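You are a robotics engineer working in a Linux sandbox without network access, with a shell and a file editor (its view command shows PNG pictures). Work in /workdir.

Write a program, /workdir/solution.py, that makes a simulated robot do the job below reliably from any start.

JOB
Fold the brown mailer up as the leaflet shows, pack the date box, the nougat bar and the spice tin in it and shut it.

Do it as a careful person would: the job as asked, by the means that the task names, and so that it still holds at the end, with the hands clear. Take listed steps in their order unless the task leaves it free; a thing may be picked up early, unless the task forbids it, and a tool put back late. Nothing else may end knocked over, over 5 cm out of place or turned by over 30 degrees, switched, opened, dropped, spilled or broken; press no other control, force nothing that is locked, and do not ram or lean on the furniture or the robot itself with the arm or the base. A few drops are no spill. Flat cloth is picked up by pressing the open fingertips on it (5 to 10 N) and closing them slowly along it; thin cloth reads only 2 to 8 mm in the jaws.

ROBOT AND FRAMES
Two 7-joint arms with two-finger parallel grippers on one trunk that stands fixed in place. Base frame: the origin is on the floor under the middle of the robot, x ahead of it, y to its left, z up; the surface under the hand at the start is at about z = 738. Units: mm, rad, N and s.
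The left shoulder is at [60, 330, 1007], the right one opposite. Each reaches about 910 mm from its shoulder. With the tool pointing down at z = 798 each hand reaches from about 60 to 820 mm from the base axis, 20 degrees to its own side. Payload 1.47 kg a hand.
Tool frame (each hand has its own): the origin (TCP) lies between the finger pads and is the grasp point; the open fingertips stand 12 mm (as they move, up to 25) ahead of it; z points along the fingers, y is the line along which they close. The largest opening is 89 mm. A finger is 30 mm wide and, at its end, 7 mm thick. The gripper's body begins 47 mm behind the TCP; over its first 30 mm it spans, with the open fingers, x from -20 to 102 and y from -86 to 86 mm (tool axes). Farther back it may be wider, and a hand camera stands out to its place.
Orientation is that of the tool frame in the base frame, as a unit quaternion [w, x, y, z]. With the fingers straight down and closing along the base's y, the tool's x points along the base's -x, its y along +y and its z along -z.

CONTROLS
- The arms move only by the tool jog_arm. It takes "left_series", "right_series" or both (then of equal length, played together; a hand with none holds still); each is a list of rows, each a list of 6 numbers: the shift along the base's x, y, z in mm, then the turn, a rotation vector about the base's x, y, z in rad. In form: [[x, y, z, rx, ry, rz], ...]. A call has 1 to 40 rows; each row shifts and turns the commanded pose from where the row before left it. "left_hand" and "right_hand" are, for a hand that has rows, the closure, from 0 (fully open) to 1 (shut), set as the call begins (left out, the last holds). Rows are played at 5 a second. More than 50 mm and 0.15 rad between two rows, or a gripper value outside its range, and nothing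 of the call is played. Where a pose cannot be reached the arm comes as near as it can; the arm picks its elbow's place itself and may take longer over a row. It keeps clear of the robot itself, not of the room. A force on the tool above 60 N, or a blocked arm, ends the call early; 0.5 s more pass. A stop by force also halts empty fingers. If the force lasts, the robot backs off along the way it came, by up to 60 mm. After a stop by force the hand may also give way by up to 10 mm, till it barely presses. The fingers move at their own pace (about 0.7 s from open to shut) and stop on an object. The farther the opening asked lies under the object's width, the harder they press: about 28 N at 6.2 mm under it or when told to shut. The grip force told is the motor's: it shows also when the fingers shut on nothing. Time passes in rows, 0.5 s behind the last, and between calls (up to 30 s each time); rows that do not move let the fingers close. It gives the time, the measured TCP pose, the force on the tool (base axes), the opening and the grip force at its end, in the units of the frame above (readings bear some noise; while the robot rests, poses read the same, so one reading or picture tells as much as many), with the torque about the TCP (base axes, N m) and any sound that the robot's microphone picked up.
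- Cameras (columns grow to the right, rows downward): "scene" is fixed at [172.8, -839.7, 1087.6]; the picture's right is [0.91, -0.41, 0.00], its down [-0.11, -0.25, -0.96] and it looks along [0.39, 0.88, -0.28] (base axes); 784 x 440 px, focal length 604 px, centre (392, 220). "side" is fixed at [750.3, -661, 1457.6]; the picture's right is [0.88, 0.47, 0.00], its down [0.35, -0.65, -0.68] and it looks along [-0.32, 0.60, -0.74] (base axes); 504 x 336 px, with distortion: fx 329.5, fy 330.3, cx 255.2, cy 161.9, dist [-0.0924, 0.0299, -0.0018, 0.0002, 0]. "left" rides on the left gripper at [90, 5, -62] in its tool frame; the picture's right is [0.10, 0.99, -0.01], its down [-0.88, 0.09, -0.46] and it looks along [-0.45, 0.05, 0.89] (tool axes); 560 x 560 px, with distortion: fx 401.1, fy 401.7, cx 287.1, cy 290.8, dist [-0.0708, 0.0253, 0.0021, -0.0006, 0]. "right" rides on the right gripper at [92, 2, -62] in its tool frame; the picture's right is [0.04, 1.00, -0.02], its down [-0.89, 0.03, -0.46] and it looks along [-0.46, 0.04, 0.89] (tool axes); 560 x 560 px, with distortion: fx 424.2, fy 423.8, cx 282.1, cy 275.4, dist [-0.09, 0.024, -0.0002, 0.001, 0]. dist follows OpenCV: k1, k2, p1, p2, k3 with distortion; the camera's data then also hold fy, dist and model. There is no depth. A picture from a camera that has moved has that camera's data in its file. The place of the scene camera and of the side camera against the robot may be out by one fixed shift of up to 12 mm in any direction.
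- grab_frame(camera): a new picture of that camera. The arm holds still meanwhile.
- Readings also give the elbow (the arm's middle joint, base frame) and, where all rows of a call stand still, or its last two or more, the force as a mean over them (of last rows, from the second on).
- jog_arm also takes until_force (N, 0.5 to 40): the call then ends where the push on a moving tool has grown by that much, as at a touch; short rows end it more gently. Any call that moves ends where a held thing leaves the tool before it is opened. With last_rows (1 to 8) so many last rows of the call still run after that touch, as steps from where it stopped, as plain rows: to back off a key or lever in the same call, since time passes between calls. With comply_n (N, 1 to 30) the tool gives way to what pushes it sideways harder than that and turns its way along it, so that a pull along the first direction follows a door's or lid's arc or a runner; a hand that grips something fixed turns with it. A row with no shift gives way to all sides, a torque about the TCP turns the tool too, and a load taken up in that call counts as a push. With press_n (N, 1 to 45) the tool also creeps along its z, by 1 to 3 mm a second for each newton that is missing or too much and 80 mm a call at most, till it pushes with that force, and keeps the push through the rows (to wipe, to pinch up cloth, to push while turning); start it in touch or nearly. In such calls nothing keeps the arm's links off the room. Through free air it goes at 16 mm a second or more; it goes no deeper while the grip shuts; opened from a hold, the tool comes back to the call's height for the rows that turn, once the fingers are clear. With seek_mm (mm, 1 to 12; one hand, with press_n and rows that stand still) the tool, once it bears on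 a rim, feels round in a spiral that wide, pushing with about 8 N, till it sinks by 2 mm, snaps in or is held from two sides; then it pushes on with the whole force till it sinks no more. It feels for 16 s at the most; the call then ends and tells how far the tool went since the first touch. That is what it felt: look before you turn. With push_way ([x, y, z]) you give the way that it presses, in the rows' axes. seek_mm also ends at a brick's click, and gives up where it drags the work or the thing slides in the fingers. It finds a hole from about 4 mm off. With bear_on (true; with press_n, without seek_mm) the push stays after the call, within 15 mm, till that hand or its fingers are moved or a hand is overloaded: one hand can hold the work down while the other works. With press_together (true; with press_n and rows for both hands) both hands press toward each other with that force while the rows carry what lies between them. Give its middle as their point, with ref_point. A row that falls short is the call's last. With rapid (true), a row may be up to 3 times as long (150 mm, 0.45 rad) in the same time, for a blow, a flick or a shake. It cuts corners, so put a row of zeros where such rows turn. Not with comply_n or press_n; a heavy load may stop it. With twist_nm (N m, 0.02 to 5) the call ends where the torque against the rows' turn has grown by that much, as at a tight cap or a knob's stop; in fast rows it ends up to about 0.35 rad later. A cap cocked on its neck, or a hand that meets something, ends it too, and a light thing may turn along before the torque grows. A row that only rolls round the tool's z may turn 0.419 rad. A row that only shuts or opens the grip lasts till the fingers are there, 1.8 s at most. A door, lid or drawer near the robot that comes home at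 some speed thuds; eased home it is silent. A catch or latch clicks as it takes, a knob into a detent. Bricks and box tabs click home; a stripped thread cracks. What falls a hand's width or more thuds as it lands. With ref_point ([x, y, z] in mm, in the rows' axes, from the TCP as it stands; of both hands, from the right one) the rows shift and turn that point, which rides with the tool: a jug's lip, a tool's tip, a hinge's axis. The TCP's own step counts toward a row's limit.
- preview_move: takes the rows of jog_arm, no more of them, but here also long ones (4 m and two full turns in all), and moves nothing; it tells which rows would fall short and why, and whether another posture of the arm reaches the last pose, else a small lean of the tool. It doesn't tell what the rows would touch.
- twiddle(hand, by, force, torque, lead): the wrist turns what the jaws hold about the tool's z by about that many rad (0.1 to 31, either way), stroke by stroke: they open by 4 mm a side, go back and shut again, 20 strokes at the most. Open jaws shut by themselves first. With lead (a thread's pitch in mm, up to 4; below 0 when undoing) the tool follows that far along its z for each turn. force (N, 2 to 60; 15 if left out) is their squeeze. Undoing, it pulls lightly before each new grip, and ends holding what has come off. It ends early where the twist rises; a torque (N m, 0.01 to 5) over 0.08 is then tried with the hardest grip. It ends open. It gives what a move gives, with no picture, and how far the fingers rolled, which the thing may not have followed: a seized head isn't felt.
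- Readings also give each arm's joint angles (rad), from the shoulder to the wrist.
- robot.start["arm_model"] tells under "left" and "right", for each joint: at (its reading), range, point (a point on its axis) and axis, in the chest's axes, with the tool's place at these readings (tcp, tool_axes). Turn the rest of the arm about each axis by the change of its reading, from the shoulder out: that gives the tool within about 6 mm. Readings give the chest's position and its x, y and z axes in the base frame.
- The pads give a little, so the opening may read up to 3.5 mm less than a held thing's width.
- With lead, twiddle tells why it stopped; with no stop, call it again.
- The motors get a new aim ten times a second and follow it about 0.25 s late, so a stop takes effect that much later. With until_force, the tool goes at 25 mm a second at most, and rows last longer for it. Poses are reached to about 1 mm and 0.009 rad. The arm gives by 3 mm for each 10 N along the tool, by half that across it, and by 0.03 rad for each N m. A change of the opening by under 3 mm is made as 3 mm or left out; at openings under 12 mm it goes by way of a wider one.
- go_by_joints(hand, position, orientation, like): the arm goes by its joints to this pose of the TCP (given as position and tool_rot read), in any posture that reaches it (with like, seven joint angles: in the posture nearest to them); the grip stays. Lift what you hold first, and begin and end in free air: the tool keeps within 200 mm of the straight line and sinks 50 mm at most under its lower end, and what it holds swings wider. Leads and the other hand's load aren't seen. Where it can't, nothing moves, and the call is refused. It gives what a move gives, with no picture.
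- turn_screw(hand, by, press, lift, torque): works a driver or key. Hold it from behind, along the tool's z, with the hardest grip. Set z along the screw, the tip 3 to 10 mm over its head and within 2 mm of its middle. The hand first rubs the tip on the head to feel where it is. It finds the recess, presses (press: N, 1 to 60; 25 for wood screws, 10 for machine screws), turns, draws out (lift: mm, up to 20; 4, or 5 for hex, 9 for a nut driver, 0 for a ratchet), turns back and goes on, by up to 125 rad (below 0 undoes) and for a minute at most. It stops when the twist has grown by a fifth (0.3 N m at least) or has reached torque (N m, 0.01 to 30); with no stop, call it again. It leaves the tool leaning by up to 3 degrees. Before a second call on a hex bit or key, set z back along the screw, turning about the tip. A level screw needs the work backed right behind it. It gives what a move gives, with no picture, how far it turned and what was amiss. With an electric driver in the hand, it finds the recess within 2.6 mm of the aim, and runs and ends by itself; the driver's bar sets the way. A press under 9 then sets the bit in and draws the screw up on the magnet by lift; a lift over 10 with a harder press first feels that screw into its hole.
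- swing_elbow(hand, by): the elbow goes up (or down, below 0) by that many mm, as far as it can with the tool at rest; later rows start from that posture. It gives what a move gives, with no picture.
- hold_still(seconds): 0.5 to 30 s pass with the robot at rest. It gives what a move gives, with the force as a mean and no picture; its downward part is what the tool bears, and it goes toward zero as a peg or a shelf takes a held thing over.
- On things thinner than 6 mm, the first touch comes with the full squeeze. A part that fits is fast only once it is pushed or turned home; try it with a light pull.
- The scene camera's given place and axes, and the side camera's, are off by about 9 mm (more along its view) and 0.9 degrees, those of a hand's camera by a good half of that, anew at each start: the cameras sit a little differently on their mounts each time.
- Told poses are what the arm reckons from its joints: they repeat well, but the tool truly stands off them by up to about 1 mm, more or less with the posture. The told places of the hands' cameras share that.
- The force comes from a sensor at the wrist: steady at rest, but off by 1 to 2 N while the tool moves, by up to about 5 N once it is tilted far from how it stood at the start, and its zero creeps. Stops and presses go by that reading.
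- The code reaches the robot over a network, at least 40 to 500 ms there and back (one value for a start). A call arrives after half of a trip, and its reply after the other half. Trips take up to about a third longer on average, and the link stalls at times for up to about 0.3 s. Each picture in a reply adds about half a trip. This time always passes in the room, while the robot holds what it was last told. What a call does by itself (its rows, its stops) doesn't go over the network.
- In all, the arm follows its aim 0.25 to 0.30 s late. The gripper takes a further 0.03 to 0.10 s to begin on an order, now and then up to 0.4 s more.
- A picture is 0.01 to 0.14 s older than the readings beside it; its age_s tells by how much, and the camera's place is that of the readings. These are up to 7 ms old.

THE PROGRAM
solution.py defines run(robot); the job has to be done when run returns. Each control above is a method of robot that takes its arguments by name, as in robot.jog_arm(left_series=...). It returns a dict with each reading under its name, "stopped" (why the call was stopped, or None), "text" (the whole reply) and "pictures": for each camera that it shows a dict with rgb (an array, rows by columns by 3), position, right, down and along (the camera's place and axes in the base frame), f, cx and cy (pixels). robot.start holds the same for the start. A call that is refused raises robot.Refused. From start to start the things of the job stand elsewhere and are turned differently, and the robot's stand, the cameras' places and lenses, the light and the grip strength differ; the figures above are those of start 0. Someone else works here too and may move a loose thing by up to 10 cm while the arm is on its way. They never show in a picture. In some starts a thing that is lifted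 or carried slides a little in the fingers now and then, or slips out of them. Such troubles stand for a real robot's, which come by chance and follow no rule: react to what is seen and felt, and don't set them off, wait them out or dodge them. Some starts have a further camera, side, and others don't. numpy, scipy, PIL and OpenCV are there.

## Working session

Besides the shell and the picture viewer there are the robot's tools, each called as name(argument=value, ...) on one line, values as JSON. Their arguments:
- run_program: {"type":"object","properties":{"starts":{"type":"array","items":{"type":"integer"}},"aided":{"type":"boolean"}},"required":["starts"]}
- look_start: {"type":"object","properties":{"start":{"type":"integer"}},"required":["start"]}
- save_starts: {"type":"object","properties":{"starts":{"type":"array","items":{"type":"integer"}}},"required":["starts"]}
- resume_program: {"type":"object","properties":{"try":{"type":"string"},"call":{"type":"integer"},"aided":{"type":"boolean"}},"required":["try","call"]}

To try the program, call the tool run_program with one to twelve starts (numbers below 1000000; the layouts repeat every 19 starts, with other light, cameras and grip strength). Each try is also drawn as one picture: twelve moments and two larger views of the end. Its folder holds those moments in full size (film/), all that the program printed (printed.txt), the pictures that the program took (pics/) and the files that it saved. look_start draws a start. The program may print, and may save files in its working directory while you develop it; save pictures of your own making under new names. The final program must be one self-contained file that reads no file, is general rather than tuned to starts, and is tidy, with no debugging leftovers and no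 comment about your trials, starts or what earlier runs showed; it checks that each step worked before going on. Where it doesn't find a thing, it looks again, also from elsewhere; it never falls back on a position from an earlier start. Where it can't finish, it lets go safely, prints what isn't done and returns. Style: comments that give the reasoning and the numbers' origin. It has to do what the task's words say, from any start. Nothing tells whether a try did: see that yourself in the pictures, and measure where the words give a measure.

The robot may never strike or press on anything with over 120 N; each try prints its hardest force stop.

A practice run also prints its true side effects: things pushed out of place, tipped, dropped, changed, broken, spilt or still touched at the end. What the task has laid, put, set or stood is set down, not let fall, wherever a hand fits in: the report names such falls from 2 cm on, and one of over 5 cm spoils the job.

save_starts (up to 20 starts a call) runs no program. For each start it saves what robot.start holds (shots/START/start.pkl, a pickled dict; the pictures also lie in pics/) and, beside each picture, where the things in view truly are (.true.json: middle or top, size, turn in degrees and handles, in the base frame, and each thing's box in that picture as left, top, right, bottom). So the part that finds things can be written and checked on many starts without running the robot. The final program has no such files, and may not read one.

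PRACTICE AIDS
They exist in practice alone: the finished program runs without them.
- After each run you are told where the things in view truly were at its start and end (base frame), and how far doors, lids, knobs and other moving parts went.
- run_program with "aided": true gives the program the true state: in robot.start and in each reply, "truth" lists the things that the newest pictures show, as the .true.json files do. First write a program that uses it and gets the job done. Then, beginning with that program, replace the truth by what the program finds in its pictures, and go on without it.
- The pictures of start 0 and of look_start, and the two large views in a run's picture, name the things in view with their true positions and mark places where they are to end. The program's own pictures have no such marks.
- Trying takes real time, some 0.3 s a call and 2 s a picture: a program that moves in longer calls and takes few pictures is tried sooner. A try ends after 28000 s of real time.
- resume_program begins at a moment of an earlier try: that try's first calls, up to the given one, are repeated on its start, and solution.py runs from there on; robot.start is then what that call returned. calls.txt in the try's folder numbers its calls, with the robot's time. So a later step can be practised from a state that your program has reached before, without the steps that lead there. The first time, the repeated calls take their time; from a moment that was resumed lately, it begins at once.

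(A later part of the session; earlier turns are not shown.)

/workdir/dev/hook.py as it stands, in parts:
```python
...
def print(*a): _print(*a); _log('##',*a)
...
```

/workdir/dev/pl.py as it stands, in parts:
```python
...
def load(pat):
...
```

```bash
cd /workdir && awk -v s=3 '/^== /{on=($2==s)} on' runs/040_start1/log.txt | cut -c1-200; echo; for r in 040_start0 040_start5 040_start10 039_start17 039_start3; do echo $r; awk -v s=3 '/^== /{on=($2==s)} on' runs/$r/log.txt | grep "pry_front\|level_beside\|look" | cut -c1-170; done
```

```text
== 3 lift the front wall's edge (try 0) call 192 t325
 193 lift_front:1122/rest t328 L[231.2 -28.8 161.3]F[-0 0 -0]w88.9/0.1 R[-228.2 -32.7 163.6]F[0 -0 0]w88.9/0.1 
 194 fold:1055/look t332 R[-208.4 3.2 258.5]F[0 -0 0]w88.9/0 
@195 look [507.6 -1.8 745.7 89.1] err[-1.3 -0.4 -0.2] sh[0.66 0.66] 
 196 hold_down:1075 t337 L[50.4 0.5 11.5]F[-0 1 -0]w88.9/0.1 
 197 hold_down:1077/bear_down t338 L[52.0 3.7 7.5]F[-3 0 29]w89.6/1.4 
 198 fold:1061/look t340 L[51.8 4.3 7.1]F[-4 -0 30]w89.6/1.8 R[-148.4 4.0 257.8]F[0 0 -0]w88.9/0 
@199 look [507.1 -2.1 745.7 89.3] err[-1.5 -0.7 -0.4] sh[0.49 0.49 0.49 0.49] 
 200 pry_front:1094 t344 L[52.1 3.9 7.0]F[-4 0 30]w90.0/1.5 R[19.1 -127.4 8.7]F[0 0 0]w0.0/21 
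 201 level_beside:1083 t345 L[52.2 4.0 7.0]F[-4 0 30]w90.0/1.2 R[18.6 -126.3 -0.2]F[-0 -0 0]w0.0/22 stopped in row 5 (right hand): touch
 202 pry_front:1100 t347 L[52.3 5.6 6.8]F[-2 3 32]w90.0/2.6 R[17.9 -111.4 2.5]F[1 -5 3]w0.0/22 
 203 pry_front:1101 t352 L[52.4 5.5 6.8]F[-2 4 32]w90.0/2.2 R[18.5 -132.3 89.4]F[-0 0 0]w0.0/22 
 204 fold:1067/rest t355 L[52.4 5.5 6.8]F[-3 3 32]w90.0/2.4 R[-229.5 -37.0 149.7]F[0 0 0]w0.0/22 
 205 fold:1068/look t359 L[52.4 5.4 6.8]F[-2 3 34]w90.0/1.9 R[-149.4 -0.9 255.9]F[-0 0 0]w88.9/0 
@206 look [504.8 -1.6 745.7 88.5] err[-1.4 -0.6 -0.3] sh[0.39 0.50 0.39 0.50] 
## Setback while trying to lift the front wall's edge: the front crease isn't bent far enough
 207 ease_off:571 t360 L[53.0 1.7 7.6]F[0 2 7]w89.6/1.7 
 208 free:693/lift t362 L[52.7 2.6 94.0]F[-0 0 -0]w88.9/0.1 
 209 let_go:707 t367 L[231.2 -30.2 162.1]F[-0 0 -0]w88.9/0 R[-229.2 -42.3 160.6]F[0 -0 -0]w88.9/0.1 
== 3 lift the front wall's edge (try 1) call 209 t367
 210 lift_front:1122/rest t368 L[231.2 -30.2 162.2]F[-0 0 -0]w88.9/0.1 R[-229.1 -42.4 160.7]F[0 -0 -0]w88.9/0.1 
 211 fold:1055/look t371 R[-209.6 -0.7 255.5]F[0 0 0]w88.9/0.1 
@212 look [506.1 -0.3 745.7 88.8] err[-1.2 -0.3 -0.3] sh[0.67 0.67] 
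 213 hold_down:1075 t376 L[50.3 -0.7 12.8]F[0 0 -0]w88.9/0.1 
 214 hold_down:1077/bear_down t378 L[50.6 3.3 7.3]F[-4 -0 28]w89.6/1.4 
 215 fold:1061/look t379 L[50.5 3.8 7.1]F[-6 -1 30]w90.0/2.1 R[-149.5 -0.2 255.7]F[-0 -0 0]w88.9/0.1 
@216 look [505.8 -0.6 745.7 88.9] err[-1.6 -0.6 -0.2] sh[0.50 0.50 0.50 0.50] 
 217 pry_front:1094 t383 L[51.2 3.6 7.1]F[-5 0 30]w90.0/2.1 R[18.0 -132.2 6.7]F[-0 0 0]w0.0/20 
 218 level_beside:1083 t384 L[51.2 3.6 7.1]F[-5 0 30]w90.0/2.2 R[17.8 -131.4 -0.4]F[-0 -0 -0]w0.0/21 stopped in row 5 (right hand): touch
 219 pry_front:1100 t386 L[51.9 5.8 6.7]F[-3 4 32]w90.0/2.5 R[19.1 -108.9 2.7]F[0 -2 4]w0.0/22 
 220 pry_front:1101 t391 L[51.9 5.8 6.7]F[-3 5 35]w90.0/2.7 R[18.0 -132.2 89.5]F[-0 0 -1]w0.0/21 
 221 fold:1067/rest t394 L[52.0 5.7 6.7]F[-3 5 35]w90.0/3.4 R[-228.3 -40.6 149.0]F[-0 -0 0]w0.0/20 
 222 fold:1068/look t398 L[52.0 5.7 6.6]F[-3 5 34]w90.0/2.8 R[-148.9 -1.7 256.8]F[-0 -0 -0]w88.9/0.1 
@223 look [502.9 0.4 745.7 87.8] err[-1.3 -0.6 -0.3] sh[0.38 0.51 0.38 0.51] 
## Setback while trying to lift the front wall's edge: the front crease isn't bent far enough
 224 ease_off:571 t400 L[52.3 -0.4 8.5]F[0 0 2]w88.9/0.1 stopped in row 2 (left hand): the held thing left the tool
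 225 ease_off:571 t401 L[45.8 -3.5 22.3]F[0 0 -0]w88.9/0 
 226 free:693/lift t402 L[46.1 -4.1 113.0]F[0 0 0]w88.9/0.1 
 227 let_go:707 t408 L[231.6 -27.6 161.3]F[0 0 -0]w88.9/0.1 R[-227.9 -48.0 161.3]F[0 -0 -0]w88.9/0 
== 3 lift the front wall's edge (try 2) call 227 t408
 228 lift_front:1122/rest t409 L[231.5 -27.6 161.3]F[0 1 -0]w88.9/0 R[-227.9 -48.0 161.4]F[0 -0 -0]w88.9/0 
 229 fold:1055/look t412 R[-209.1 -1.1 256.5]F[-0 -0 -0]w88.9/0.1 
@230 look [504.6 1.0 745.7 88.5] err[-1.0 -0.2 -0.5] sh[0.67 0.67] 
 231 hold_down:1075 t417 L[49.5 0.9 12.5]F[0 0 -0]w88.9/0 
 232 hold_down:1077/bear_down t418 L[50.8 3.3 7.5]F[-5 -1 28]w89.6/1.3 
 233 fold:1061/look t420 L[50.8 3.6 7.4]F[-4 -1 30]w89.6/0.6 R[-149.2 -1.6 256.4]F[-0 0 -0]w88.9/0.2 
@234 look [504.0 0.9 745.7 88.6] err[-1.4 -0.9 -0.5] sh[0.50 0.50 0.50 0.50] 
 235 pry_front:1094 t424 L[50.9 3.1 7.3]F[-4 0 30]w89.6/1.8 R[18.8 -132.8 7.1]F[0 0 -0]w0.0/22 
 236 level_beside:1083 t426 L[51.0 3.4 7.2]F[-4 0 30]w89.6/1.2 R[19.0 -131.8 -0.5]F[-0 0 -0]w0.0/22 stopped in row 5 (right hand): touch
 237 pry_front:1100 t428 R[16.5 -116.4 2.2]F[-0 1 2]w0.0/22 stops so far: 1, the hardest at 60 N | stopped in row 7 (right hand): the force on the tool passed its limit at 60 N (the readings are from 
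## Setback while trying to lift the front wall's edge: stopped in row 7 (right hand): the force on the tool passed its limit at 60 N (the readings are from after the stop); the commanded pose is now t
 238 ease_off:571 t429 L[51.6 3.5 8.8]F[1 -0 1]w89.3/0.1 stops so far: 1, the hardest at 60 N
 239 free:693/lift t430 L[51.1 3.6 98.6]F[0 0 -0]w88.9/0 stops so far: 1, the hardest at 60 N
 240 ease_off:571 t432 R[16.3 -118.5 2.7]F[-1 -1 2]w17.6/0.1 stops so far: 1, the hardest at 60 N
 241 free:693/lift t433 R[16.7 -118.3 92.2]F[-0 0 -0]w18.0/0 stops so far: 1, the hardest at 60 N
 242 let_go:707 t438 L[231.2 -30.1 161.7]F[-0 0 -0]w88.9/0 R[-228.9 -42.1 149.5]F[-0 -0 -0]w18.0/0.2 stops so far: 1, the hardest at 60 N
## dev stop
## end t438 real 464 cpu 41

040_start0
 132 fold:1055/look t222 R[-209.9 0.6 256.9]F[-0 0 -0]w88.7/0.1 
@133 look [511.3 1.1 738.6 89.7] err[-0.3 0.7 -0.0] sh[0.81 0.81] 
 136 fold:1061/look t231 L[51.5 6.6 7.1]F[-5 -0 31]w89.6/2.2 R[-149.6 1.0 256.4]F[-0 1 -0]w88.7/0 
@137 look [511.0 0.8 738.6 89.7] err[-0.6 0.4 0.1] sh[0.62 0.62 0.62 0.62] 
 138 pry_front:1094 t234 L[51.6 6.7 6.9]F[-3 2 32]w89.9/2.8 R[18.5 -131.4 7.6]F[-0 0 0]w0.0/20 
 139 level_beside:1083 t236 L[51.6 6.7 6.9]F[-3 2 32]w89.9/2.9 R[18.1 -129.3 -0.1]F[-0 1 0]w0.0/20 stopped in row 5 (right hand): touch
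 140 pry_front:1100 t238 L[52.0 8.7 6.9]F[-1 6 34]w89.9/3 R[15.4 -116.8 3.3]F[0 -13 0]w0.0/20 
 141 pry_front:1101 t243 L[52.2 8.5 6.9]F[-1 5 33]w89.9/2.5 R[17.6 -131.7 89.7]F[-0 1 -0]w0.0/20 
 143 fold:1068/look t249 L[52.3 8.3 6.9]F[-2 5 33]w89.9/2.8 R[-149.1 -0.1 256.2]F[-0 1 -0]w88.7/0 
@144 look [508.3 1.3 738.6 88.7] err[-0.9 0.3 -0.1] sh[0.58 0.58 0.58 0.58] F=27(27)
040_start5
 116 fold:1055/look t187 R[-210.1 4.0 257.6]F[-0 -0 -0]w88.7/0.1 
@117 look [510.0 0.2 739.6 89.6] err[0.2 1.2 -0.4] sh[0.75 0.75] 
 120 fold:1061/look t195 L[51.4 5.5 7.1]F[-5 1 30]w89.7/2.8 R[-150.2 4.1 257.5]F[0 0 -0]w88.7/0.1 
@121 look [509.6 0.0 739.6 89.6] err[-0.2 0.8 -0.4] sh[0.55 0.55 0.55 0.55] 
 122 pry_front:1094 t199 L[51.5 5.2 7.0]F[-4 1 30]w90.1/2.9 R[18.4 -127.5 8.3]F[-0 -0 0]w0.0/22 
 123 level_beside:1083 t201 L[51.6 5.2 7.0]F[-4 1 30]w90.1/2.8 R[17.7 -125.9 -0.7]F[0 0 -0]w0.0/23 stopped in row 5 (right hand): touch
 124 pry_front:1100 t203 L[52.0 7.6 7.0]F[-2 5 32]w90.1/3.7 R[15.6 -115.8 1.6]F[0 -12 -0]w0.0/22 
 125 pry_front:1101 t207 L[52.3 7.6 7.0]F[-2 4 32]w90.1/4.1 R[17.3 -132.0 90.4]F[0 -0 -0]w0.0/22 
 127 fold:1068/look t214 L[52.3 7.4 7.0]F[-2 4 32]w90.1/3.5 R[-149.4 0.1 256.4]F[0 -0 -0]w88.7/0 
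@128 look [506.2 0.6 739.6 88.4] err[-0.0 0.6 -0.4] sh[0.54 0.55 0.54 0.55] F=28(27)
040_start10
 126 fold:1055/look t228 R[-211.0 0.1 257.3]F[1 0 -1]w88.8/0.2 
@127 look [506.5 0.2 741.7 90.7] err[0.6 0.1 0.1] sh[0.89 0.89] 
 130 fold:1061/look t236 L[51.8 8.7 8.2]F[-4 1 31]w89.6/2.6 R[-151.0 0.6 257.0]F[1 0 -0]w88.8/0.1 
@131 look [506.3 -0.5 741.7 90.7] err[0.5 -0.5 0.0] sh[0.72 0.72 0.72 0.72] 
 132 pry_front:1094 t240 L[52.5 8.7 8.1]F[-4 1 31]w89.6/1.9 R[17.0 -131.3 8.1]F[1 0 0]w0.0/23 
 133 level_beside:1083 t242 L[52.6 8.7 8.1]F[-4 1 31]w89.6/2.4 R[16.7 -130.0 -0.1]F[1 0 0]w0.0/23 stopped in row 5 (right hand): touch
 134 pry_front:1100 t244 L[52.5 8.9 8.1]F[-4 2 31]w89.6/2.4 R[17.7 -117.6 4.8]F[3 -16 0]w0.0/22 
 135 pry_front:1101 t249 L[52.3 9.0 7.9]F[-4 2 31]w89.6/2.2 R[18.7 -131.3 89.6]F[1 0 -0]w0.0/22 
 137 fold:1068/look t256 L[52.3 9.0 7.8]F[-4 2 31]w90.0/2.1 R[-149.1 0.6 257.1]F[1 0 -0]w88.8/0.1 
@138 look [506.0 -0.5 741.7 90.3] err[0.6 -0.3 -0.1] sh[0.72 0.72 0.72 0.72] F=29(29)
039_start17
 80 fold:1023/look t153 R[-209.7 -0.6 256.8]F[-0 -0 -0]w89.0/0 
@81 look [513.2 2.0 738.9 90.4] err[-0.7 1.1 -0.1] sh[0.60 0.60] 
 84 fold:1029/look t162 L[53.7 6.8 8.8]F[-3 0 31]w89.3/1.6 R[-150.4 0.3 257.4]F[-0 0 -0]w89.0/0 
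@85 look [512.2 3.4 738.9 90.5] err[-1.0 0.8 -0.1] sh[0.45 0.45 0.45 0.45] 
 86 pry_front:1062 t166 L[52.5 6.2 8.8]F[-3 0 32]w89.3/2.2 R[18.3 -131.4 7.6]F[0 0 -0]w0.0/19 
 87 level_beside:1051 t168 L[52.5 6.2 8.8]F[-3 0 32]w89.3/1.7 R[18.1 -131.1 -0.2]F[0 -0 0]w0.0/20 stopped in row 5 (right hand): touch
 88 pry_front:1068 t170 L[52.4 10.0 8.7]F[-0 7 35]w89.6/1.8 R[15.2 -114.8 1.9]F[0 -12 -0]w0.0/19 
 89 pry_front:1069 t175 L[53.3 8.7 8.8]F[-1 5 34]w89.6/1.8 R[17.8 -132.2 89.4]F[-0 -0 -0]w0.0/19 
 91 fold:1036/look t182 L[53.3 8.4 8.8]F[-1 4 34]w89.6/2.4 R[-149.2 -0.5 256.5]F[-0 0 -0]w89.0/0.1 
@92 look [509.8 4.3 738.9 90.4] err[-0.8 0.7 -0.0] sh[0.44 0.44 0.44 0.44] F=26(26)
039_start3
 75 fold:1023/look t153 R[-212.2 2.1 256.2]F[-0 -0 -0]w88.3/0 
@76 look [521.3 -4.3 736.7 85.2] err[-0.3 1.3 -0.1] sh[0.70 0.70] 
 79 fold:1029/look t162 L[50.4 8.9 7.7]F[-4 -0 32]w90.1/1.8 R[-152.0 2.5 256.4]F[-0 -0 -0]w88.3/0.2 
@80 look [521.1 -4.9 736.7 85.1] err[-0.5 0.7 -0.2] sh[0.54 0.54 0.54 0.54] 
 81 pry_front:1062 t166 L[51.1 8.9 7.6]F[-3 1 32]w90.1/2.1 R[15.4 -128.7 7.8]F[-0 -0 0]w0.0/16 
 82 level_beside:1051 t168 L[51.1 8.9 7.6]F[-3 1 32]w90.1/1.9 R[15.2 -128.0 -0.1]F[-0 -0 0]w0.0/16 stopped in row 5 (right hand): touch
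 83 pry_front:1068 t170 L[50.9 9.6 7.5]F[-3 4 34]w90.1/1.2 R[16.8 -117.9 4.8]F[2 -16 0]w0.0/16 
 84 pry_front:1069 t175 L[50.9 9.8 7.5]F[-3 4 33]w90.1/1.7 R[18.5 -130.9 89.3]F[-0 -0 -0]w0.0/16 
 86 fold:1036/look t183 L[51.0 9.7 7.5]F[-3 4 33]w90.1/1.4 R[-149.6 -1.6 257.1]F[-0 -0 -0]w88.7/0.1 
@87 look [519.8 -5.0 736.7 84.5] err[-0.6 0.6 -0.0] sh[0.56 0.56 0.56 0.56] F=29(28)
```

```bash
cd /workdir && cat > tmp/q.py <<'E'
import pickle,glob
for r in ['038_start18','039_start17','039_start3','040_start0','040_start5','040_start10','046_start5']:
    P=pickle.load(open(f'runs/{r}/pics.pkl','rb'))
    out=[]
    for p in P:
        if p['truth'] and any(k in p['who'] for k in ('pinch_ears','start_side','roll_inner','pinch_wall')):
            T={t['name']:t for t in p['truth']}
            g=lambda n:T.get('brown mailer '+n,{}).get('now',float('nan'))
            out.append('%d %s F%.1f B%.1f'%(p['n'],p['who'][:9],g('front wall'),g('back wall')))
    print(r,' | '.join(out[:7]))
E
python tmp/q.py; dev/st 046_start5 9 0 150; for r in 040_start0 040_start5 040_start10 039_start17 039_start3; do echo $r; awk -v s=4 '/^== /{on=($2==s)} on' runs/$r/log.txt | grep "pry_lid\|level_beside" | sed 's/L\[[^R]*R/R/' | cut -c1-110; done
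```

```text
038_start18 
039_start17 188 pinch_ear Fnan Bnan | 200 start_sid F90.0 B90.3 | 211 start_sid Fnan Bnan | 213 pinch_ear Fnan Bnan | 225 roll_inne F87.9 B89.7 | 250 pinch_wal Fnan Bnan | 254 roll_inne F88.1 B91.0
039_start3 191 pinch_ear Fnan Bnan | 203 start_sid F89.1 B89.4 | 214 start_sid Fnan Bnan | 216 pinch_ear Fnan Bnan | 228 roll_inne F87.0 B89.4 | 253 pinch_wal Fnan Bnan | 257 roll_inne F88.0 B90.7
040_start0 244 pinch_ear Fnan Bnan | 256 start_sid F86.2 B88.8 | 267 start_sid Fnan Bnan | 269 pinch_ear Fnan Bnan | 281 roll_inne F89.9 B89.3 | 306 pinch_wal Fnan Bnan | 310 roll_inne F91.1 B90.9
040_start5 228 pinch_ear Fnan Bnan | 240 start_sid F88.2 B89.4 | 251 start_sid Fnan Bnan | 253 pinch_ear Fnan Bnan | 265 roll_inne F87.7 B90.2 | 285 pinch_ear Fnan Bnan | 297 roll_inne F84.0 B87.3
040_start10 237 pinch_ear Fnan Bnan | 249 start_sid F88.3 B88.8 | 260 start_sid Fnan Bnan | 262 pinch_ear Fnan Bnan | 274 roll_inne F90.9 B87.3 | 313 pinch_ear Fnan Bnan | 315 pinch_ear Fnan Bnan
046_start5 253 pinch_ear Fnan Bnan | 269 roll_inne F86.3 B89.9
== 9 fold the right side wall (try 0) call 251 t581
 252 pinch_ears:1232/look t583 R[-149.5 -0.1 256.1]F[-0 0 -0]w88.3/0.1 
@253 look [505.7 1.6 739.6 84.6] err[0.8 0.8 -0.3] sh[0.83 0.82 0.83 0.82] F=74 B=74 LO=40(40)
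 254 draw_ears:1216 t586 R[-86.4 0.5 78.8]F[-0 -0 0]w56.4/0.1 
 255 draw_ears:1217 t587 R[-87.0 -0.1 58.4]F[-0 0 2]w56.8/0.3 
 256 draw_ears:1219 t588 R[-87.2 0.5 55.4]F[-1 1 5]w43.5/0 
 257 draw_ears:1219 t589 R[-86.7 0.3 52.2]F[-0 1 5]w31.5/0 
 258 draw_ears:1219 t591 R[-86.9 -0.3 49.1]F[0 1 6]w21.3/0.2 
 259 draw_ears:1219 t592 R[-86.9 0.3 45.8]F[-1 1 7]w10.8/0.1 
 260 pinch_ears:1235 t595 L[86.8 -0.3 30.2]F[0 1 0]w40.1/0.1 R[-86.8 0.1 45.7]F[-0 0 6]w10.8/0.1 
 261 pinch_ears:1237 t596 L[87.4 -0.7 6.7]F[1 -0 4]w16.0/0.6 R[-86.8 0.1 45.7]F[-0 0 6]w10.8/0.1 
 262 pinch:1225/grip t598 L[87.0 -0.0 5.4]F[0 -1 2]w3.2/25 R[-86.8 0.1 45.6]F[-0 -0 6]w10.8/0 
      ~ F=86.3 LO=26.3
 265 pinch_ears:1239/lift t600 R[-86.7 1.2 124.0]F[-0 0 -0]w11.2/0 
 266 roll_inner_wall:1292/look t602 R[-150.2 -0.2 256.6]F[-0 1 -0]w88.7/0.1 
      ~ F=86.3 B=89.9 LO=26.5
@269 look [504.2 1.6 739.6 84.9] err[-0.9 0.7 0.3] sh[0.45 0.44 0.45 0.44] LO=40(26)
 270 raise_outer_wall:1268 t610 R[-236.4 -9.1 16.2]F[2 1 0]w0.0/22 
      ~ F=86.3 B=89.9 LO=26.7
 273 raise_outer_wall:1271 t612 L[88.7 -1.4 6.1]F[0 -0 0]w2.9/25 
      ~ F=86.3 B=89.9 LO=26.7
 276 raise_outer_wall:1272 t613 R[-199.7 -9.3 15.8]F[1 1 -0]w0.0/23 
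      ~ F=86.3 B=89.9 LO=26.7
 279 raise_outer_wall:1273 t615 L[88.1 -2.4 5.5]F[1 -0 1]w2.9/25 R[-189.8 -9.3 39.2]F[1 1 -2]w0.0/22 
      ~ F=86.3 B=89.9 LO=27.1 RO=22.6 RT=7.7 RI=6.7
 282 raise_outer_wall:1274/bear_down t617 L[87.7 -2.5 4.7]F[-0 -2 12]w3.2/25 
      ~ F=87.1 B=91.0 LO=27.3 RO=22.9 RT=7.5 RI=6.6
 285 raise_outer_wall:1275 t622 L[88.2 -1.9 3.9]F[-0 -1 14]w3.2/25 R[-96.9 -9.6 100.8]F[-0 0 -0]w0.0/23 
      ~ LO=24.7 RW=-2.2 RO=85.7 RT=6.4 RI=5.6
 288 roll_inner_wall:1294 t624 L[88.4 -1.6 4.0]F[1 -0 16]w2.9/26 R[-54.7 -9.2 64.8]F[0 1 2]w0.0/23 
      ~ L=-2.5 LO=24.1 RW=-2.7 RO=89.0 RT=68.6 RI=20.0
 291 roll_inner_wall:1295 t626 L[88.4 -1.6 3.9]F[1 -0 16]w2.9/25 R[-83.0 -9.1 62.9]F[0 0 2]w60.4/0.6 
      ~ LO=24.1 RO=86.0 RT=77.0 RI=16.7
 294 lock_inner_wall:1305 t628 L[88.3 -1.6 4.1]F[1 -0 16]w3.2/25 R[-82.3 -9.0 42.9]F[-0 0 3]w60.8/0.5 
      ~ LO=24.1 RO=86.4 RT=89.9 RI=30.9
 297 lock_inner_wall:1307 t630 L[88.2 -1.6 4.1]F[1 -0 16]w3.2/25 R[-72.9 -5.7 36.4]F[-1 -0 3]w44.1/1.2 
      ~ LO=24.1 RO=86.7 RT=87.8 RI=39.3
 300 lock_inner_wall:1307 t632 L[88.3 -1.6 4.1]F[1 -0 16]w3.2/25 R[-74.6 -4.7 19.5]F[1 -0 2]w34.4/0.7 
      ~ F=87.6 LO=24.1 RO=90.4 RT=99.1 RI=47.9
 303 lock_inner_wall:1307 t633 L[88.3 -1.6 4.1]F[1 -0 16]w3.2/25 R[-76.8 -5.6 8.0]F[1 0 1]w34.4/0.6 
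      ~ F=87.6 LO=24.1 RO=90.4 RT=99.0 RI=56.3
 306 lock_inner_wall:1309 t636 L[88.5 -1.5 4.1]F[1 -0 15]w3.2/25 R[-86.3 -5.0 7.7]F[2 -1 -0]w9.1/28 
      ~ F=87.6 LO=24.8 RO=90.0 RT=71.1 RI=109.0
 309 lock_inner_wall:1318/grip t638 L[88.4 -1.5 4.1]F[1 -1 15]w3.2/25 R[-87.4 -5.0 7.7]F[-0 -0 -1]w23.9/0.1 
      ~ LO=24.8 RO=89.9 RT=71.6 RI=107.4
 312 lock_inner_wall:1319 t639 L[88.4 -1.5 4.0]F[0 -1 15]w3.2/25 R[-87.1 -4.5 71.6]F[-0 -0 -0]w23.9/0.1 
      ~ LO=24.8 RO=89.8 RT=72.0 RI=107.0
 315 lock_inner_wall:1320 t641 L[88.4 -1.5 4.0]F[1 -0 15]w3.2/25 R[-85.6 -4.6 66.2]F[-0 0 -0]w0.0/21 
      ~ LO=24.8 RO=89.8 RT=72.3 RI=106.7
 318 lock_inner_wall:1321 t644 L[88.5 -1.5 4.0]F[1 -1 15]w3.2/26 R[-84.6 -4.9 61.1]F[-0 1 1]w0.0/21 heard: click, click | stopped in row 9 (right hand
      ~ LO=24.8 RO=90.4 RT=86.4 RI=93.9
 321 lock_inner_wall:1322 t646 L[88.6 -1.6 4.0]F[1 -0 16]w3.2/25 R[-88.2 -3.6 71.2]F[-0 0 -0]w0.0/21 
      ~ LO=24.8 RO=90.3 RT=86.4 RI=93.9
 324 ease_off:571 t647 L[87.1 -1.5 4.1]F[-0 -0 5]w20.7/0 
 325 free:693/lift t649 L[88.3 0.2 91.5]F[0 0 1]w20.7/0 
 326 ease_off:571 t650 R[-88.1 -4.1 70.5]F[-0 0 -0]w18.1/0 
 327 free:693/lift t652 R[-88.5 -3.4 160.4]F[-0 0 -0]w18.1/0 
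 328 let_go:707 t654 L[232.4 -15.9 149.5]F[0 -0 0]w20.7/0 R[-226.0 -56.3 149.1]F[-0 0 -0]w18.1/0 
## The mailer is folded, packed and shut.
## end t654 real 189 cpu 3
040_start0
 154 pry_lid:1111 t272 R[-98.0 240.8 6.4]F[0 1 0]w0.0/19 
 155 level_beside:1083 t274 R[-98.0 240.4 -7.3]F[0 1 0]w0.0/18 
 156 pry_lid:1115 t276 R[-79.8 244.1 -8.1]F[-7 1 1]w0.0/22 
 157 pry_lid:1116 t282 R[-143.1 217.7 86.2]F[0 1 -0]w0.0/19 
040_start5
 139 pry_lid:1111 t238 R[-98.3 240.1 7.1]F[-0 -0 -0]w0.0/22 
 140 level_beside:1083 t239 R[-98.5 240.5 -6.9]F[-0 -0 -0]w0.0/22 
 141 pry_lid:1115 t242 R[-79.3 243.7 -8.0]F[-6 1 0]w0.0/22 
 142 pry_lid:1116 t248 R[-143.9 217.7 86.1]F[-0 -0 -0]w0.0/23 
040_start10
 148 pry_lid:1111 t279 R[-98.4 240.8 7.2]F[0 1 -0]w0.0/23 
 149 level_beside:1083 t281 R[-98.5 240.2 0.4]F[0 0 -0]w0.0/23 stopped in row 4 (right hand): touch
 150 pry_lid:1115 t284 R[-84.3 242.2 0.4]F[-17 -2 9]w0.0/22 
 151 pry_lid:1116 t290 R[-144.8 217.9 93.0]F[1 0 -0]w0.0/23 
039_start17
 102 pry_lid:1079 t207 R[-98.1 239.1 6.6]F[-0 -0 0]w0.0/17 
 103 level_beside:1051 t209 R[-98.5 239.3 -7.3]F[-0 -0 0]w0.0/18 
 104 pry_lid:1083 t211 R[-80.7 243.0 -8.7]F[-8 2 0]w0.0/18 
 105 pry_lid:1084 t217 R[-143.9 217.4 85.6]F[0 0 0]w0.0/18 
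039_start3
 97 pry_lid:1079 t209 R[-99.2 239.6 6.9]F[-0 -1 -0]w0.0/16 
 98 level_beside:1051 t211 R[-98.8 238.6 -6.8]F[-0 -0 -0]w0.0/16 
 99 pry_lid:1083 t214 R[-83.2 242.2 -8.9]F[-11 -0 0]w0.0/15 
 100 pry_lid:1084 t218 R[-84.0 168.7 138.1]F[-14 3 0]w0.0/15 right hand OOR: row 18 (row 18: the arm would mee
```

```bash
cd /workdir && cat tmp/x1.py; cut -c1-170 runs/045_start10/log.txt; dev/st 040_start5 9 0 150 | tail -22
```

```text
def x(b):
    place(b,503.7,-2.2,741.7,88.2); hand='right'; fingers=partial(astride,b,hand); b.hands.aim[hand]=fingers(EAR_X,8,20)
    def t(tag): tr(b,tag+' T'+_f(b.hands.reading['right_ft_torque'],2)+_f(b.hands.force(hand),1),cams=('scene',),keys=('left outer','left wall top','left inner'))
    X=b.where(hand)[0]+1; T=lambda z,y=34:fingers(X,z,13,y,(0,-35))
    b.hands.grip(hand,13)
    b.go(hand,[fingers(X,22,13),T(28,15),T(28)],speed=40); t('tilted')
    b.go(hand,T(8),speed=10,until_force=6); t('touch')
    z=b.where(hand)[2]
    for d in (6,12):
        b.go(hand,T(z-d),speed=10); t('pressed')
    b.hands.grip(hand,0); t('pinch')
    b.go(hand,T(z-20),speed=10); t('pressed')
    b.go(hand,T(z),speed=30)
    b.go(hand,[T(28)]*2,20,speed=40); t('released')
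    b.go(hand,[T(40,15),fingers(EAR_X,72,20)]); t('up')
    b.go(hand,[fingers(85,72,0),fingers(85,67,0)],0)
    for z in (62,59,56,53,50,47,44,41):
        b.go(hand,fingers(85,z,0),speed=10); t('tip %d'%z)
        if b.hands.force(hand)[2]>42 or b.hands.clicks[hand]>1: break
    b.go(hand,fingers(85,72,0)); t('up')
only(x)
== 9 x (try 0) call 260 t689
 261 x:1730/grip t690 L[88.9 -3.7 4.7]F[-1 -2 13]w3.2/25 R[-86.6 -3.8 7.2]F[1 1 -1]w13.2/0.4 
 262 x:1731 t693 L[88.7 -3.5 4.7]F[-1 -1 14]w3.2/25 R[-86.8 33.8 27.3]F[1 -1 -1]w13.6/0.6 
@263 tilted T[0.07 -0.02 0.00][0.6 1.2 -0.6] [504.0 -0.6 87.5] RO=89.8 RT=69.6 RI=108.0
 264 x:1732 t696 L[88.6 -3.5 4.6]F[-1 -1 14]w3.2/25 R[-86.3 34.2 19.8]F[0 1 0]w13.6/0.6 stopped in row 6 (right hand): touch
@265 touch T[0.13 -0.14 -0.06][-0.6 0.3 0.4] [504.0 -0.6 87.5] RO=89.8 RT=69.6 RI=107.9
 266 x:1735 t698 L[88.7 -3.5 4.6]F[-1 -2 13]w3.2/25 R[-86.3 33.5 18.7]F[-0 7 10]w13.2/0.2 
@267 pressed T[0.08 -0.76 -0.05][-6.7 0.0 10.5] [504.0 -0.6 87.5] RO=89.8 RT=69.7 RI=107.8
 268 x:1735 t700 L[88.7 -3.5 4.6]F[-1 -2 13]w3.2/26 R[-86.3 32.5 17.4]F[-4 12 22]w13.2/0.1 
@269 pressed T[0.14 -1.40 -0.15][-11.7 -3.4 22.0] [504.0 -0.6 87.5] RO=89.8 RT=70.3 RI=107.2
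 270 x:1736/grip t702 L[88.7 -3.5 4.6]F[-1 -2 13]w3.2/25 R[-85.5 32.3 17.3]F[-2 11 20]w11.2/28 
@271 pinch T[0.19 -1.27 -0.28][-11.1 -2.1 20.5] [504.2 -0.6 87.5] RO=89.8 RT=70.0 RI=107.8
 272 x:1737 t704 L[88.7 -3.5 4.6]F[-1 -3 12]w3.2/26 R[-85.7 32.2 17.3]F[-6 18 39]w11.2/28 
@273 pressed T[-0.01 -1.21 -0.30][-17.8 -5.6 39.4] [504.2 -0.6 87.5] RO=89.8 RT=69.9 RI=108.3
 274 x:1738 t706 L[88.6 -3.4 5.3]F[-1 -1 15]w2.8/25 R[-86.0 31.5 19.4]F[5 -1 -3]w10.8/27 
 275 x:1739 t707 L[88.6 -3.3 4.6]F[-1 -1 14]w2.8/25 R[-88.1 34.1 28.5]F[-0 0 -1]w20.4/0.2 
@276 released T[0.06 0.02 -0.02][-0.4 -0.2 -1.0] [504.0 -0.8 87.5] RO=89.9 RT=69.3 RI=109.3
 277 x:1740 t710 L[88.6 -3.3 4.6]F[-1 -2 13]w2.8/25 R[-88.5 -3.9 72.1]F[-0 1 -1]w20.4/0.1 
@278 up T[0.02 -0.12 0.02][-0.7 0.0 -0.9] [504.0 -0.6 87.5] RO=89.9 RT=69.3 RI=109.3
 279 x:1741 t711 L[88.6 -3.3 4.5]F[-1 -0 15]w2.8/25 R[-86.0 -3.9 67.0]F[0 1 -1]w0.0/20 
 280 x:1743 t713 L[88.6 -3.2 4.7]F[-1 -1 14]w2.8/25 R[-86.2 -3.8 63.1]F[-1 2 2]w0.0/20 
@281 tip 62 T[-0.02 -0.15 0.01][-1.7 -1.3 1.6] [504.0 -0.6 87.5] RO=89.0 RT=69.3 RI=80.5
 282 x:1743 t714 L[88.5 -3.2 4.7]F[-1 -1 13]w2.8/25 R[-85.7 -3.8 62.6]F[-3 4 7]w0.0/21 
@283 tip 59 T[-0.06 -0.10 -0.03][-4.0 -3.0 7.0] [504.0 -0.6 87.5] RO=89.7 RT=70.5 RI=70.3
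 284 x:1743 t716 L[88.5 -3.2 4.7]F[-1 -1 13]w2.8/25 R[-85.6 -3.9 62.5]F[-4 5 11]w0.0/21 
@285 tip 56 T[-0.06 -0.10 -0.03][-5.4 -3.9 11.1] [504.0 -0.6 87.5] RO=89.7 RT=70.6 RI=66.0
 286 x:1743 t718 L[88.5 -3.2 4.7]F[-1 -2 13]w2.8/25 R[-85.5 -3.9 62.4]F[-6 8 17]w0.0/22 
@287 tip 53 T[-0.08 -0.06 -0.01][-8.2 -5.5 16.8] [504.2 -0.6 87.5] RO=89.7 RT=71.1 RI=64.7
 288 x:1743 t719 L[88.5 -3.2 4.7]F[-1 -2 13]w2.8/25 R[-85.5 -4.0 62.3]F[-7 11 23]w0.0/22 
@289 tip 50 T[-0.11 -0.04 -0.01][-11.2 -7.1 22.6] [504.2 -0.6 87.5] RO=89.7 RT=71.7 RI=64.1
 290 x:1743 t721 L[88.5 -3.2 4.7]F[-1 -2 12]w2.8/25 R[-85.5 -4.1 62.2]F[-9 14 28]w0.0/22 
@291 tip 47 T[-0.15 0.05 -0.01][-13.8 -8.5 28.5] [504.2 -0.6 87.5] RO=89.6 RT=72.5 RI=63.8
 292 x:1743 t723 L[88.6 -3.2 4.7]F[-1 -3 12]w2.8/25 R[-85.4 -4.2 62.1]F[-11 16 34]w0.0/22 
@293 tip 44 T[-0.19 0.11 0.02][-16.6 -10.0 34.4] [504.2 -0.6 87.5] RO=89.5 RT=73.3 RI=63.7
 294 x:1743 t724 L[88.6 -3.2 4.7]F[-1 -3 12]w2.8/25 R[-85.5 -4.3 62.0]F[-13 19 40]w0.0/22 
@295 tip 41 T[-0.17 0.16 0.04][-19.5 -11.9 40.3] [504.2 -0.6 87.5] RO=89.4 RT=74.1 RI=63.6
 296 x:1745 t726 L[88.7 -3.2 4.7]F[-1 -1 14]w2.8/24 R[-85.5 -3.5 71.4]F[-0 0 -1]w0.0/20 
@297 up T[0.04 -0.09 0.00][-0.5 -0.1 -1.2] [504.1 -0.6 87.5] RO=51.7 RT=47.4 RI=63.4
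## The mailer is folded, packed and shut.
## end t726 real 105 cpu 1
 263 pinch_ears:1239/lift t600 R[-86.7 0.4 122.9]F[-0 0 -0]w11.2/0.1 
 264 roll_inner_wall:1292/look t602 R[-150.8 0.1 257.4]F[-0 0 -0]w88.7/0 
@265 look [504.6 2.0 739.6 84.9] err[-0.3 0.6 0.2] sh[0.51 0.51 0.51 0.51] LO=40(27)
 266 raise_outer_wall:1268 t610 R[-236.9 -8.5 16.4]F[2 1 -0]w0.0/23 
 267 raise_outer_wall:1271 t611 L[88.2 -2.4 6.5]F[-0 0 0]w2.9/25 
 268 raise_outer_wall:1272 t613 R[-200.2 -8.9 16.6]F[2 1 -0]w0.0/22 
 269 raise_outer_wall:1273 t615 L[88.1 -2.7 6.2]F[1 -0 2]w2.9/25 R[-189.9 -8.5 40.4]F[0 1 -1]w0.0/22 
 270 raise_outer_wall:1274/bear_down t616 L[87.8 -2.4 4.7]F[1 -1 14]w2.9/26 
 271 raise_outer_wall:1275 t621 L[88.0 -2.2 3.8]F[1 -2 13]w2.9/25 R[-96.6 -7.2 100.2]F[-0 0 0]w0.0/23 
 272 roll_inner_wall:1294 t623 L[88.3 -1.8 4.0]F[1 -1 14]w3.2/26 R[-55.3 -7.7 66.1]F[1 1 3]w0.0/22 
 273 roll_inner_wall:1295 t625 L[88.3 -1.8 3.6]F[1 -1 14]w3.2/25 R[-84.1 -8.0 63.0]F[-1 -0 2]w59.7/0.5 
 274 lock_inner_wall:1305 t627 L[88.5 -1.7 3.6]F[1 -1 14]w3.2/25 R[-85.0 -8.2 47.2]F[-6 3 13]w61.6/5.8 
 275 lock_inner_wall:1307 t628 L[94.2 -2.4 3.6]F[8 -2 15]w3.6/25 R[-80.2 -9.9 45.4]F[-16 -2 20]w48.5/11 
 276 lock_inner_wall:1307 t630 L[90.4 -1.1 3.7]F[4 0 15]w3.6/26 R[-75.8 -3.9 19.9]F[-1 -0 1]w35.5/0.4 
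 277 lock_inner_wall:1307 t630 L[90.4 -1.1 3.7]F[3 0 15]w3.6/26 R[-77.2 -3.6 8.6]F[-1 1 3]w32.9/0.5 
 278 lock_inner_wall:1309 t632 L[87.9 -0.6 3.7]F[-0 -1 14]w3.6/25 R[-85.3 -3.2 8.2]F[3 -0 -0]w2.9/25 
## Setback while trying to fold the right side wall: the side flap didn't come up
 279 ease_off:571 t634 L[85.7 -0.2 3.9]F[-2 0 4]w22.4/0.1 
 280 free:693/lift t635 L[88.1 -0.4 91.6]F[0 0 0]w22.0/0 
 281 ease_off:571 t636 R[-86.7 -4.3 8.0]F[0 -0 1]w20.7/0.1 
 282 free:693/lift t639 R[-87.4 -4.6 97.6]F[-0 0 -0]w20.7/0 
 283 let_go:707 t641 L[233.0 -14.5 149.6]F[0 0 1]w22.0/0 R[-225.2 -56.2 149.2]F[-0 0 -1]w20.7/0.1 
```

```bash
cd /workdir && for r in 038_start18 039_start17 039_start3 040_start0 040_start10; do echo $r; grep "lock_inner_wall\|draw_ears" runs/$r/log.txt | awk '{split($2,a,":"); if(a[1]=="lock_inner_wall"){ if(!(seen)){first=a[2]; seen=1} if(a[2]==first || a[2]==first+2|| a[2]==first+4) print}}' | cut -c1-130; done
```

```text
038_start18
039_start17
 234 lock_inner_wall:1273 t600 L[86.8 2.6 5.2]F[-1 -2 12]w3.2/21 R[-82.3 -8.7 43.9]F[0 2 4]w61.1/1 
 235 lock_inner_wall:1275 t601 L[87.0 3.3 5.2]F[-0 -1 13]w3.2/21 R[-71.8 -5.6 36.5]F[0 -1 1]w44.5/0 
 236 lock_inner_wall:1275 t602 L[87.5 3.3 5.2]F[1 -1 14]w3.2/21 R[-75.1 -4.6 20.4]F[0 1 3]w36.5/0.3 
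 237 lock_inner_wall:1275 t604 L[87.4 3.4 5.1]F[1 -1 13]w3.2/21 R[-76.6 -4.7 8.3]F[1 0 2]w33.6/0 
 238 lock_inner_wall:1277 t605 L[87.9 2.9 5.1]F[3 0 17]w3.2/22 R[-86.8 -4.9 7.9]F[0 -0 1]w9.3/24 
 262 lock_inner_wall:1273 t659 L[80.0 -7.9 44.2]F[-1 -0 4]w61.4/1.4 R[-88.5 -6.7 7.6]F[0 -0 14]w9.3/24 
 263 lock_inner_wall:1275 t660 L[71.2 -3.0 36.3]F[1 -2 1]w44.5/0.7 R[-88.0 -5.7 7.4]F[0 0 15]w9.3/24 
 264 lock_inner_wall:1275 t662 L[75.4 -2.3 19.5]F[0 -1 0]w34.6/0.8 R[-88.3 -5.8 7.3]F[-0 -1 17]w9.3/24 
 265 lock_inner_wall:1275 t663 L[76.0 -2.5 8.2]F[-1 -1 -0]w32.6/0.8 R[-88.2 -5.9 7.2]F[-1 1 19]w9.3/24 
 266 lock_inner_wall:1277 t665 L[86.1 -2.4 7.8]F[0 0 -0]w9.3/24 R[-89.1 -5.4 7.2]F[-1 1 14]w9.3/24 
039_start3
 237 lock_inner_wall:1273 t632 L[90.1 3.6 4.6]F[-0 -2 13]w3.2/18 R[-82.1 -8.2 43.9]F[-0 -0 4]w60.4/0 
 238 lock_inner_wall:1275 t634 L[90.1 3.6 4.6]F[-0 -1 13]w3.2/18 R[-72.1 -3.6 36.5]F[-0 -1 2]w44.5/0.1 
 239 lock_inner_wall:1275 t635 L[90.1 3.6 4.6]F[-0 -2 13]w3.2/18 R[-75.1 -3.8 20.7]F[1 -1 2]w35.1/0.1 
 240 lock_inner_wall:1275 t636 L[90.1 3.6 4.6]F[-0 -1 13]w3.2/18 R[-77.0 -4.1 7.9]F[1 -0 1]w32.5/0.7 
 241 lock_inner_wall:1277 t638 L[89.7 3.4 4.4]F[-0 -1 14]w3.2/18 R[-85.6 -3.3 9.2]F[3 0 0]w9.7/21 
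 266 lock_inner_wall:1273 t694 L[82.5 -7.3 42.9]F[-0 1 4]w61.2/0.4 R[-87.7 -3.5 7.4]F[0 -0 12]w9.1/21 
 267 lock_inner_wall:1275 t695 L[71.5 -4.0 36.1]F[0 -1 3]w44.1/0.1 R[-87.7 -3.4 7.3]F[1 -2 13]w9.1/20 
 268 lock_inner_wall:1275 t696 L[75.0 -3.2 19.9]F[-1 -0 3]w34.4/0.6 R[-87.8 -3.4 7.0]F[1 -2 12]w9.1/21 
 269 lock_inner_wall:1275 t698 L[76.9 -3.5 7.6]F[-1 -1 2]w34.4/0.7 R[-87.8 -3.4 6.9]F[-0 -2 15]w9.1/21 
 270 lock_inner_wall:1277 t700 L[83.0 -3.2 8.0]F[-5 -1 2]w19.2/20 R[-87.6 -3.3 6.7]F[2 -2 12]w9.1/21 
040_start0
 290 lock_inner_wall:1305 t657 L[88.9 -0.5 4.0]F[-0 -1 14]w3.2/26 R[-82.2 -7.3 44.5]F[2 2 4]w61.2/1.7 
 291 lock_inner_wall:1307 t658 L[88.9 -0.5 3.9]F[-0 -1 14]w3.2/25 R[-72.7 -3.3 35.5]F[1 1 1]w44.4/0.3 
 292 lock_inner_wall:1307 t660 L[88.9 -0.5 3.9]F[-0 -0 14]w3.2/24 R[-76.3 -3.0 20.4]F[3 0 0]w36.0/1.1 
 293 lock_inner_wall:1307 t661 L[88.9 -0.5 3.9]F[-0 -0 14]w3.2/25 R[-78.0 -4.0 8.4]F[2 0 1]w33.1/0.3 
 294 lock_inner_wall:1309 t663 L[89.1 -0.4 3.8]F[-0 -1 14]w3.2/25 R[-85.6 -3.2 8.5]F[4 -0 2]w9.3/28 
 318 lock_inner_wall:1305 t711 L[82.9 -8.3 43.6]F[-1 1 5]w61.2/0.8 R[-89.4 -4.6 6.4]F[0 -0 14]w9.3/28 
 319 lock_inner_wall:1307 t713 L[72.8 -3.4 35.5]F[-1 -0 2]w44.4/0.3 R[-89.1 -4.1 6.3]F[0 -0 13]w9.3/28 
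 320 lock_inner_wall:1307 t714 L[76.3 -3.8 20.3]F[-2 -0 2]w36.5/1 R[-89.1 -4.1 6.3]F[0 -1 13]w9.3/28 
 321 lock_inner_wall:1307 t715 L[77.4 -4.1 7.5]F[-1 -0 1]w32.8/1 R[-89.1 -4.1 6.3]F[0 -0 14]w9.3/28 
 322 lock_inner_wall:1309 t717 L[85.3 -4.3 7.9]F[-4 -2 2]w9.3/28 R[-89.7 -4.3 6.3]F[0 1 16]w9.3/28 
040_start10
 283 lock_inner_wall:1305 t682 L[89.5 -3.8 5.1]F[1 -1 15]w3.2/26 R[-83.1 -7.9 42.7]F[0 1 2]w60.4/0.2 
 284 lock_inner_wall:1307 t683 L[89.6 -3.8 5.1]F[1 -1 15]w3.2/25 R[-71.7 -3.8 35.8]F[0 0 1]w44.4/0.5 
 285 lock_inner_wall:1307 t684 L[89.6 -3.8 5.1]F[1 -0 16]w3.2/25 R[-75.1 -2.8 20.1]F[1 1 2]w36.0/0.6 
 286 lock_inner_wall:1307 t686 L[89.6 -3.8 5.1]F[1 -1 15]w3.2/25 R[-76.8 -4.1 8.1]F[2 1 1]w33.2/0.7 
 287 lock_inner_wall:1309 t688 L[89.2 -3.6 5.1]F[-1 -1 15]w3.2/25 R[-82.2 -3.3 8.0]F[6 -1 -1]w17.2/28 
 295 lock_inner_wall:1309 t706 L[89.1 -3.4 4.5]F[-0 -2 14]w2.8/25 R[-83.4 -7.8 17.2]F[2 1 13]w44.0/8.9 
 306 lock_inner_wall:1309 t730 L[89.2 -3.2 4.4]F[-0 -1 13]w3.2/25 R[-85.6 -3.7 8.4]F[3 -0 -1]w3.2/25 
 337 lock_inner_wall:1305 t789 L[93.3 -0.0 4.4]F[-0 0 14]w2.8/25 R[-80.9 -8.3 44.8]F[2 1 3]w60.4/0.1 
 338 lock_inner_wall:1307 t790 L[93.3 -0.0 4.4]F[-0 -0 14]w2.8/25 R[-71.3 -4.3 36.4]F[1 -0 1]w44.4/0.1 
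 339 lock_inner_wall:1307 t792 L[93.3 -0.0 4.4]F[-0 0 14]w2.8/25 R[-74.5 -3.8 21.1]F[2 -1 1]w36.8/0 
 340 lock_inner_wall:1307 t793 L[93.3 0.0 4.3]F[0 1 16]w2.8/25 R[-76.4 -3.9 8.8]F[3 1 1]w33.6/0.2 
 341 lock_inner_wall:1309 t795 L[92.8 -0.0 4.3]F[0 3 18]w2.8/25 R[-82.3 -4.1 9.7]F[7 0 1]w3.2/25 
 370 lock_inner_wall:1305 t852 L[85.6 -5.1 4.4]F[-1 1 13]w3.2/25 R[-82.0 -8.8 43.5]F[2 2 2]w60.0/0.1 
 371 lock_inner_wall:1307 t853 L[85.6 -5.1 4.4]F[-1 1 13]w3.2/25 R[-71.8 -4.6 37.0]F[0 1 -0]w44.0/0.3 
 372 lock_inner_wall:1307 t854 L[85.6 -5.2 4.4]F[-1 -0 14]w3.2/25 R[-76.2 -4.8 20.9]F[1 1 0]w36.0/0 
 373 lock_inner_wall:1307 t855 L[85.6 -5.2 4.4]F[-1 -1 14]w3.2/25 R[-77.1 -4.9 10.3]F[0 3 5]w33.2/0.6 
 374 lock_inner_wall:1309 t857 L[85.7 -5.2 4.4]F[-1 -0 14]w3.2/25 R[-89.0 -5.1 9.1]F[-2 1 3]w3.2/25 
```

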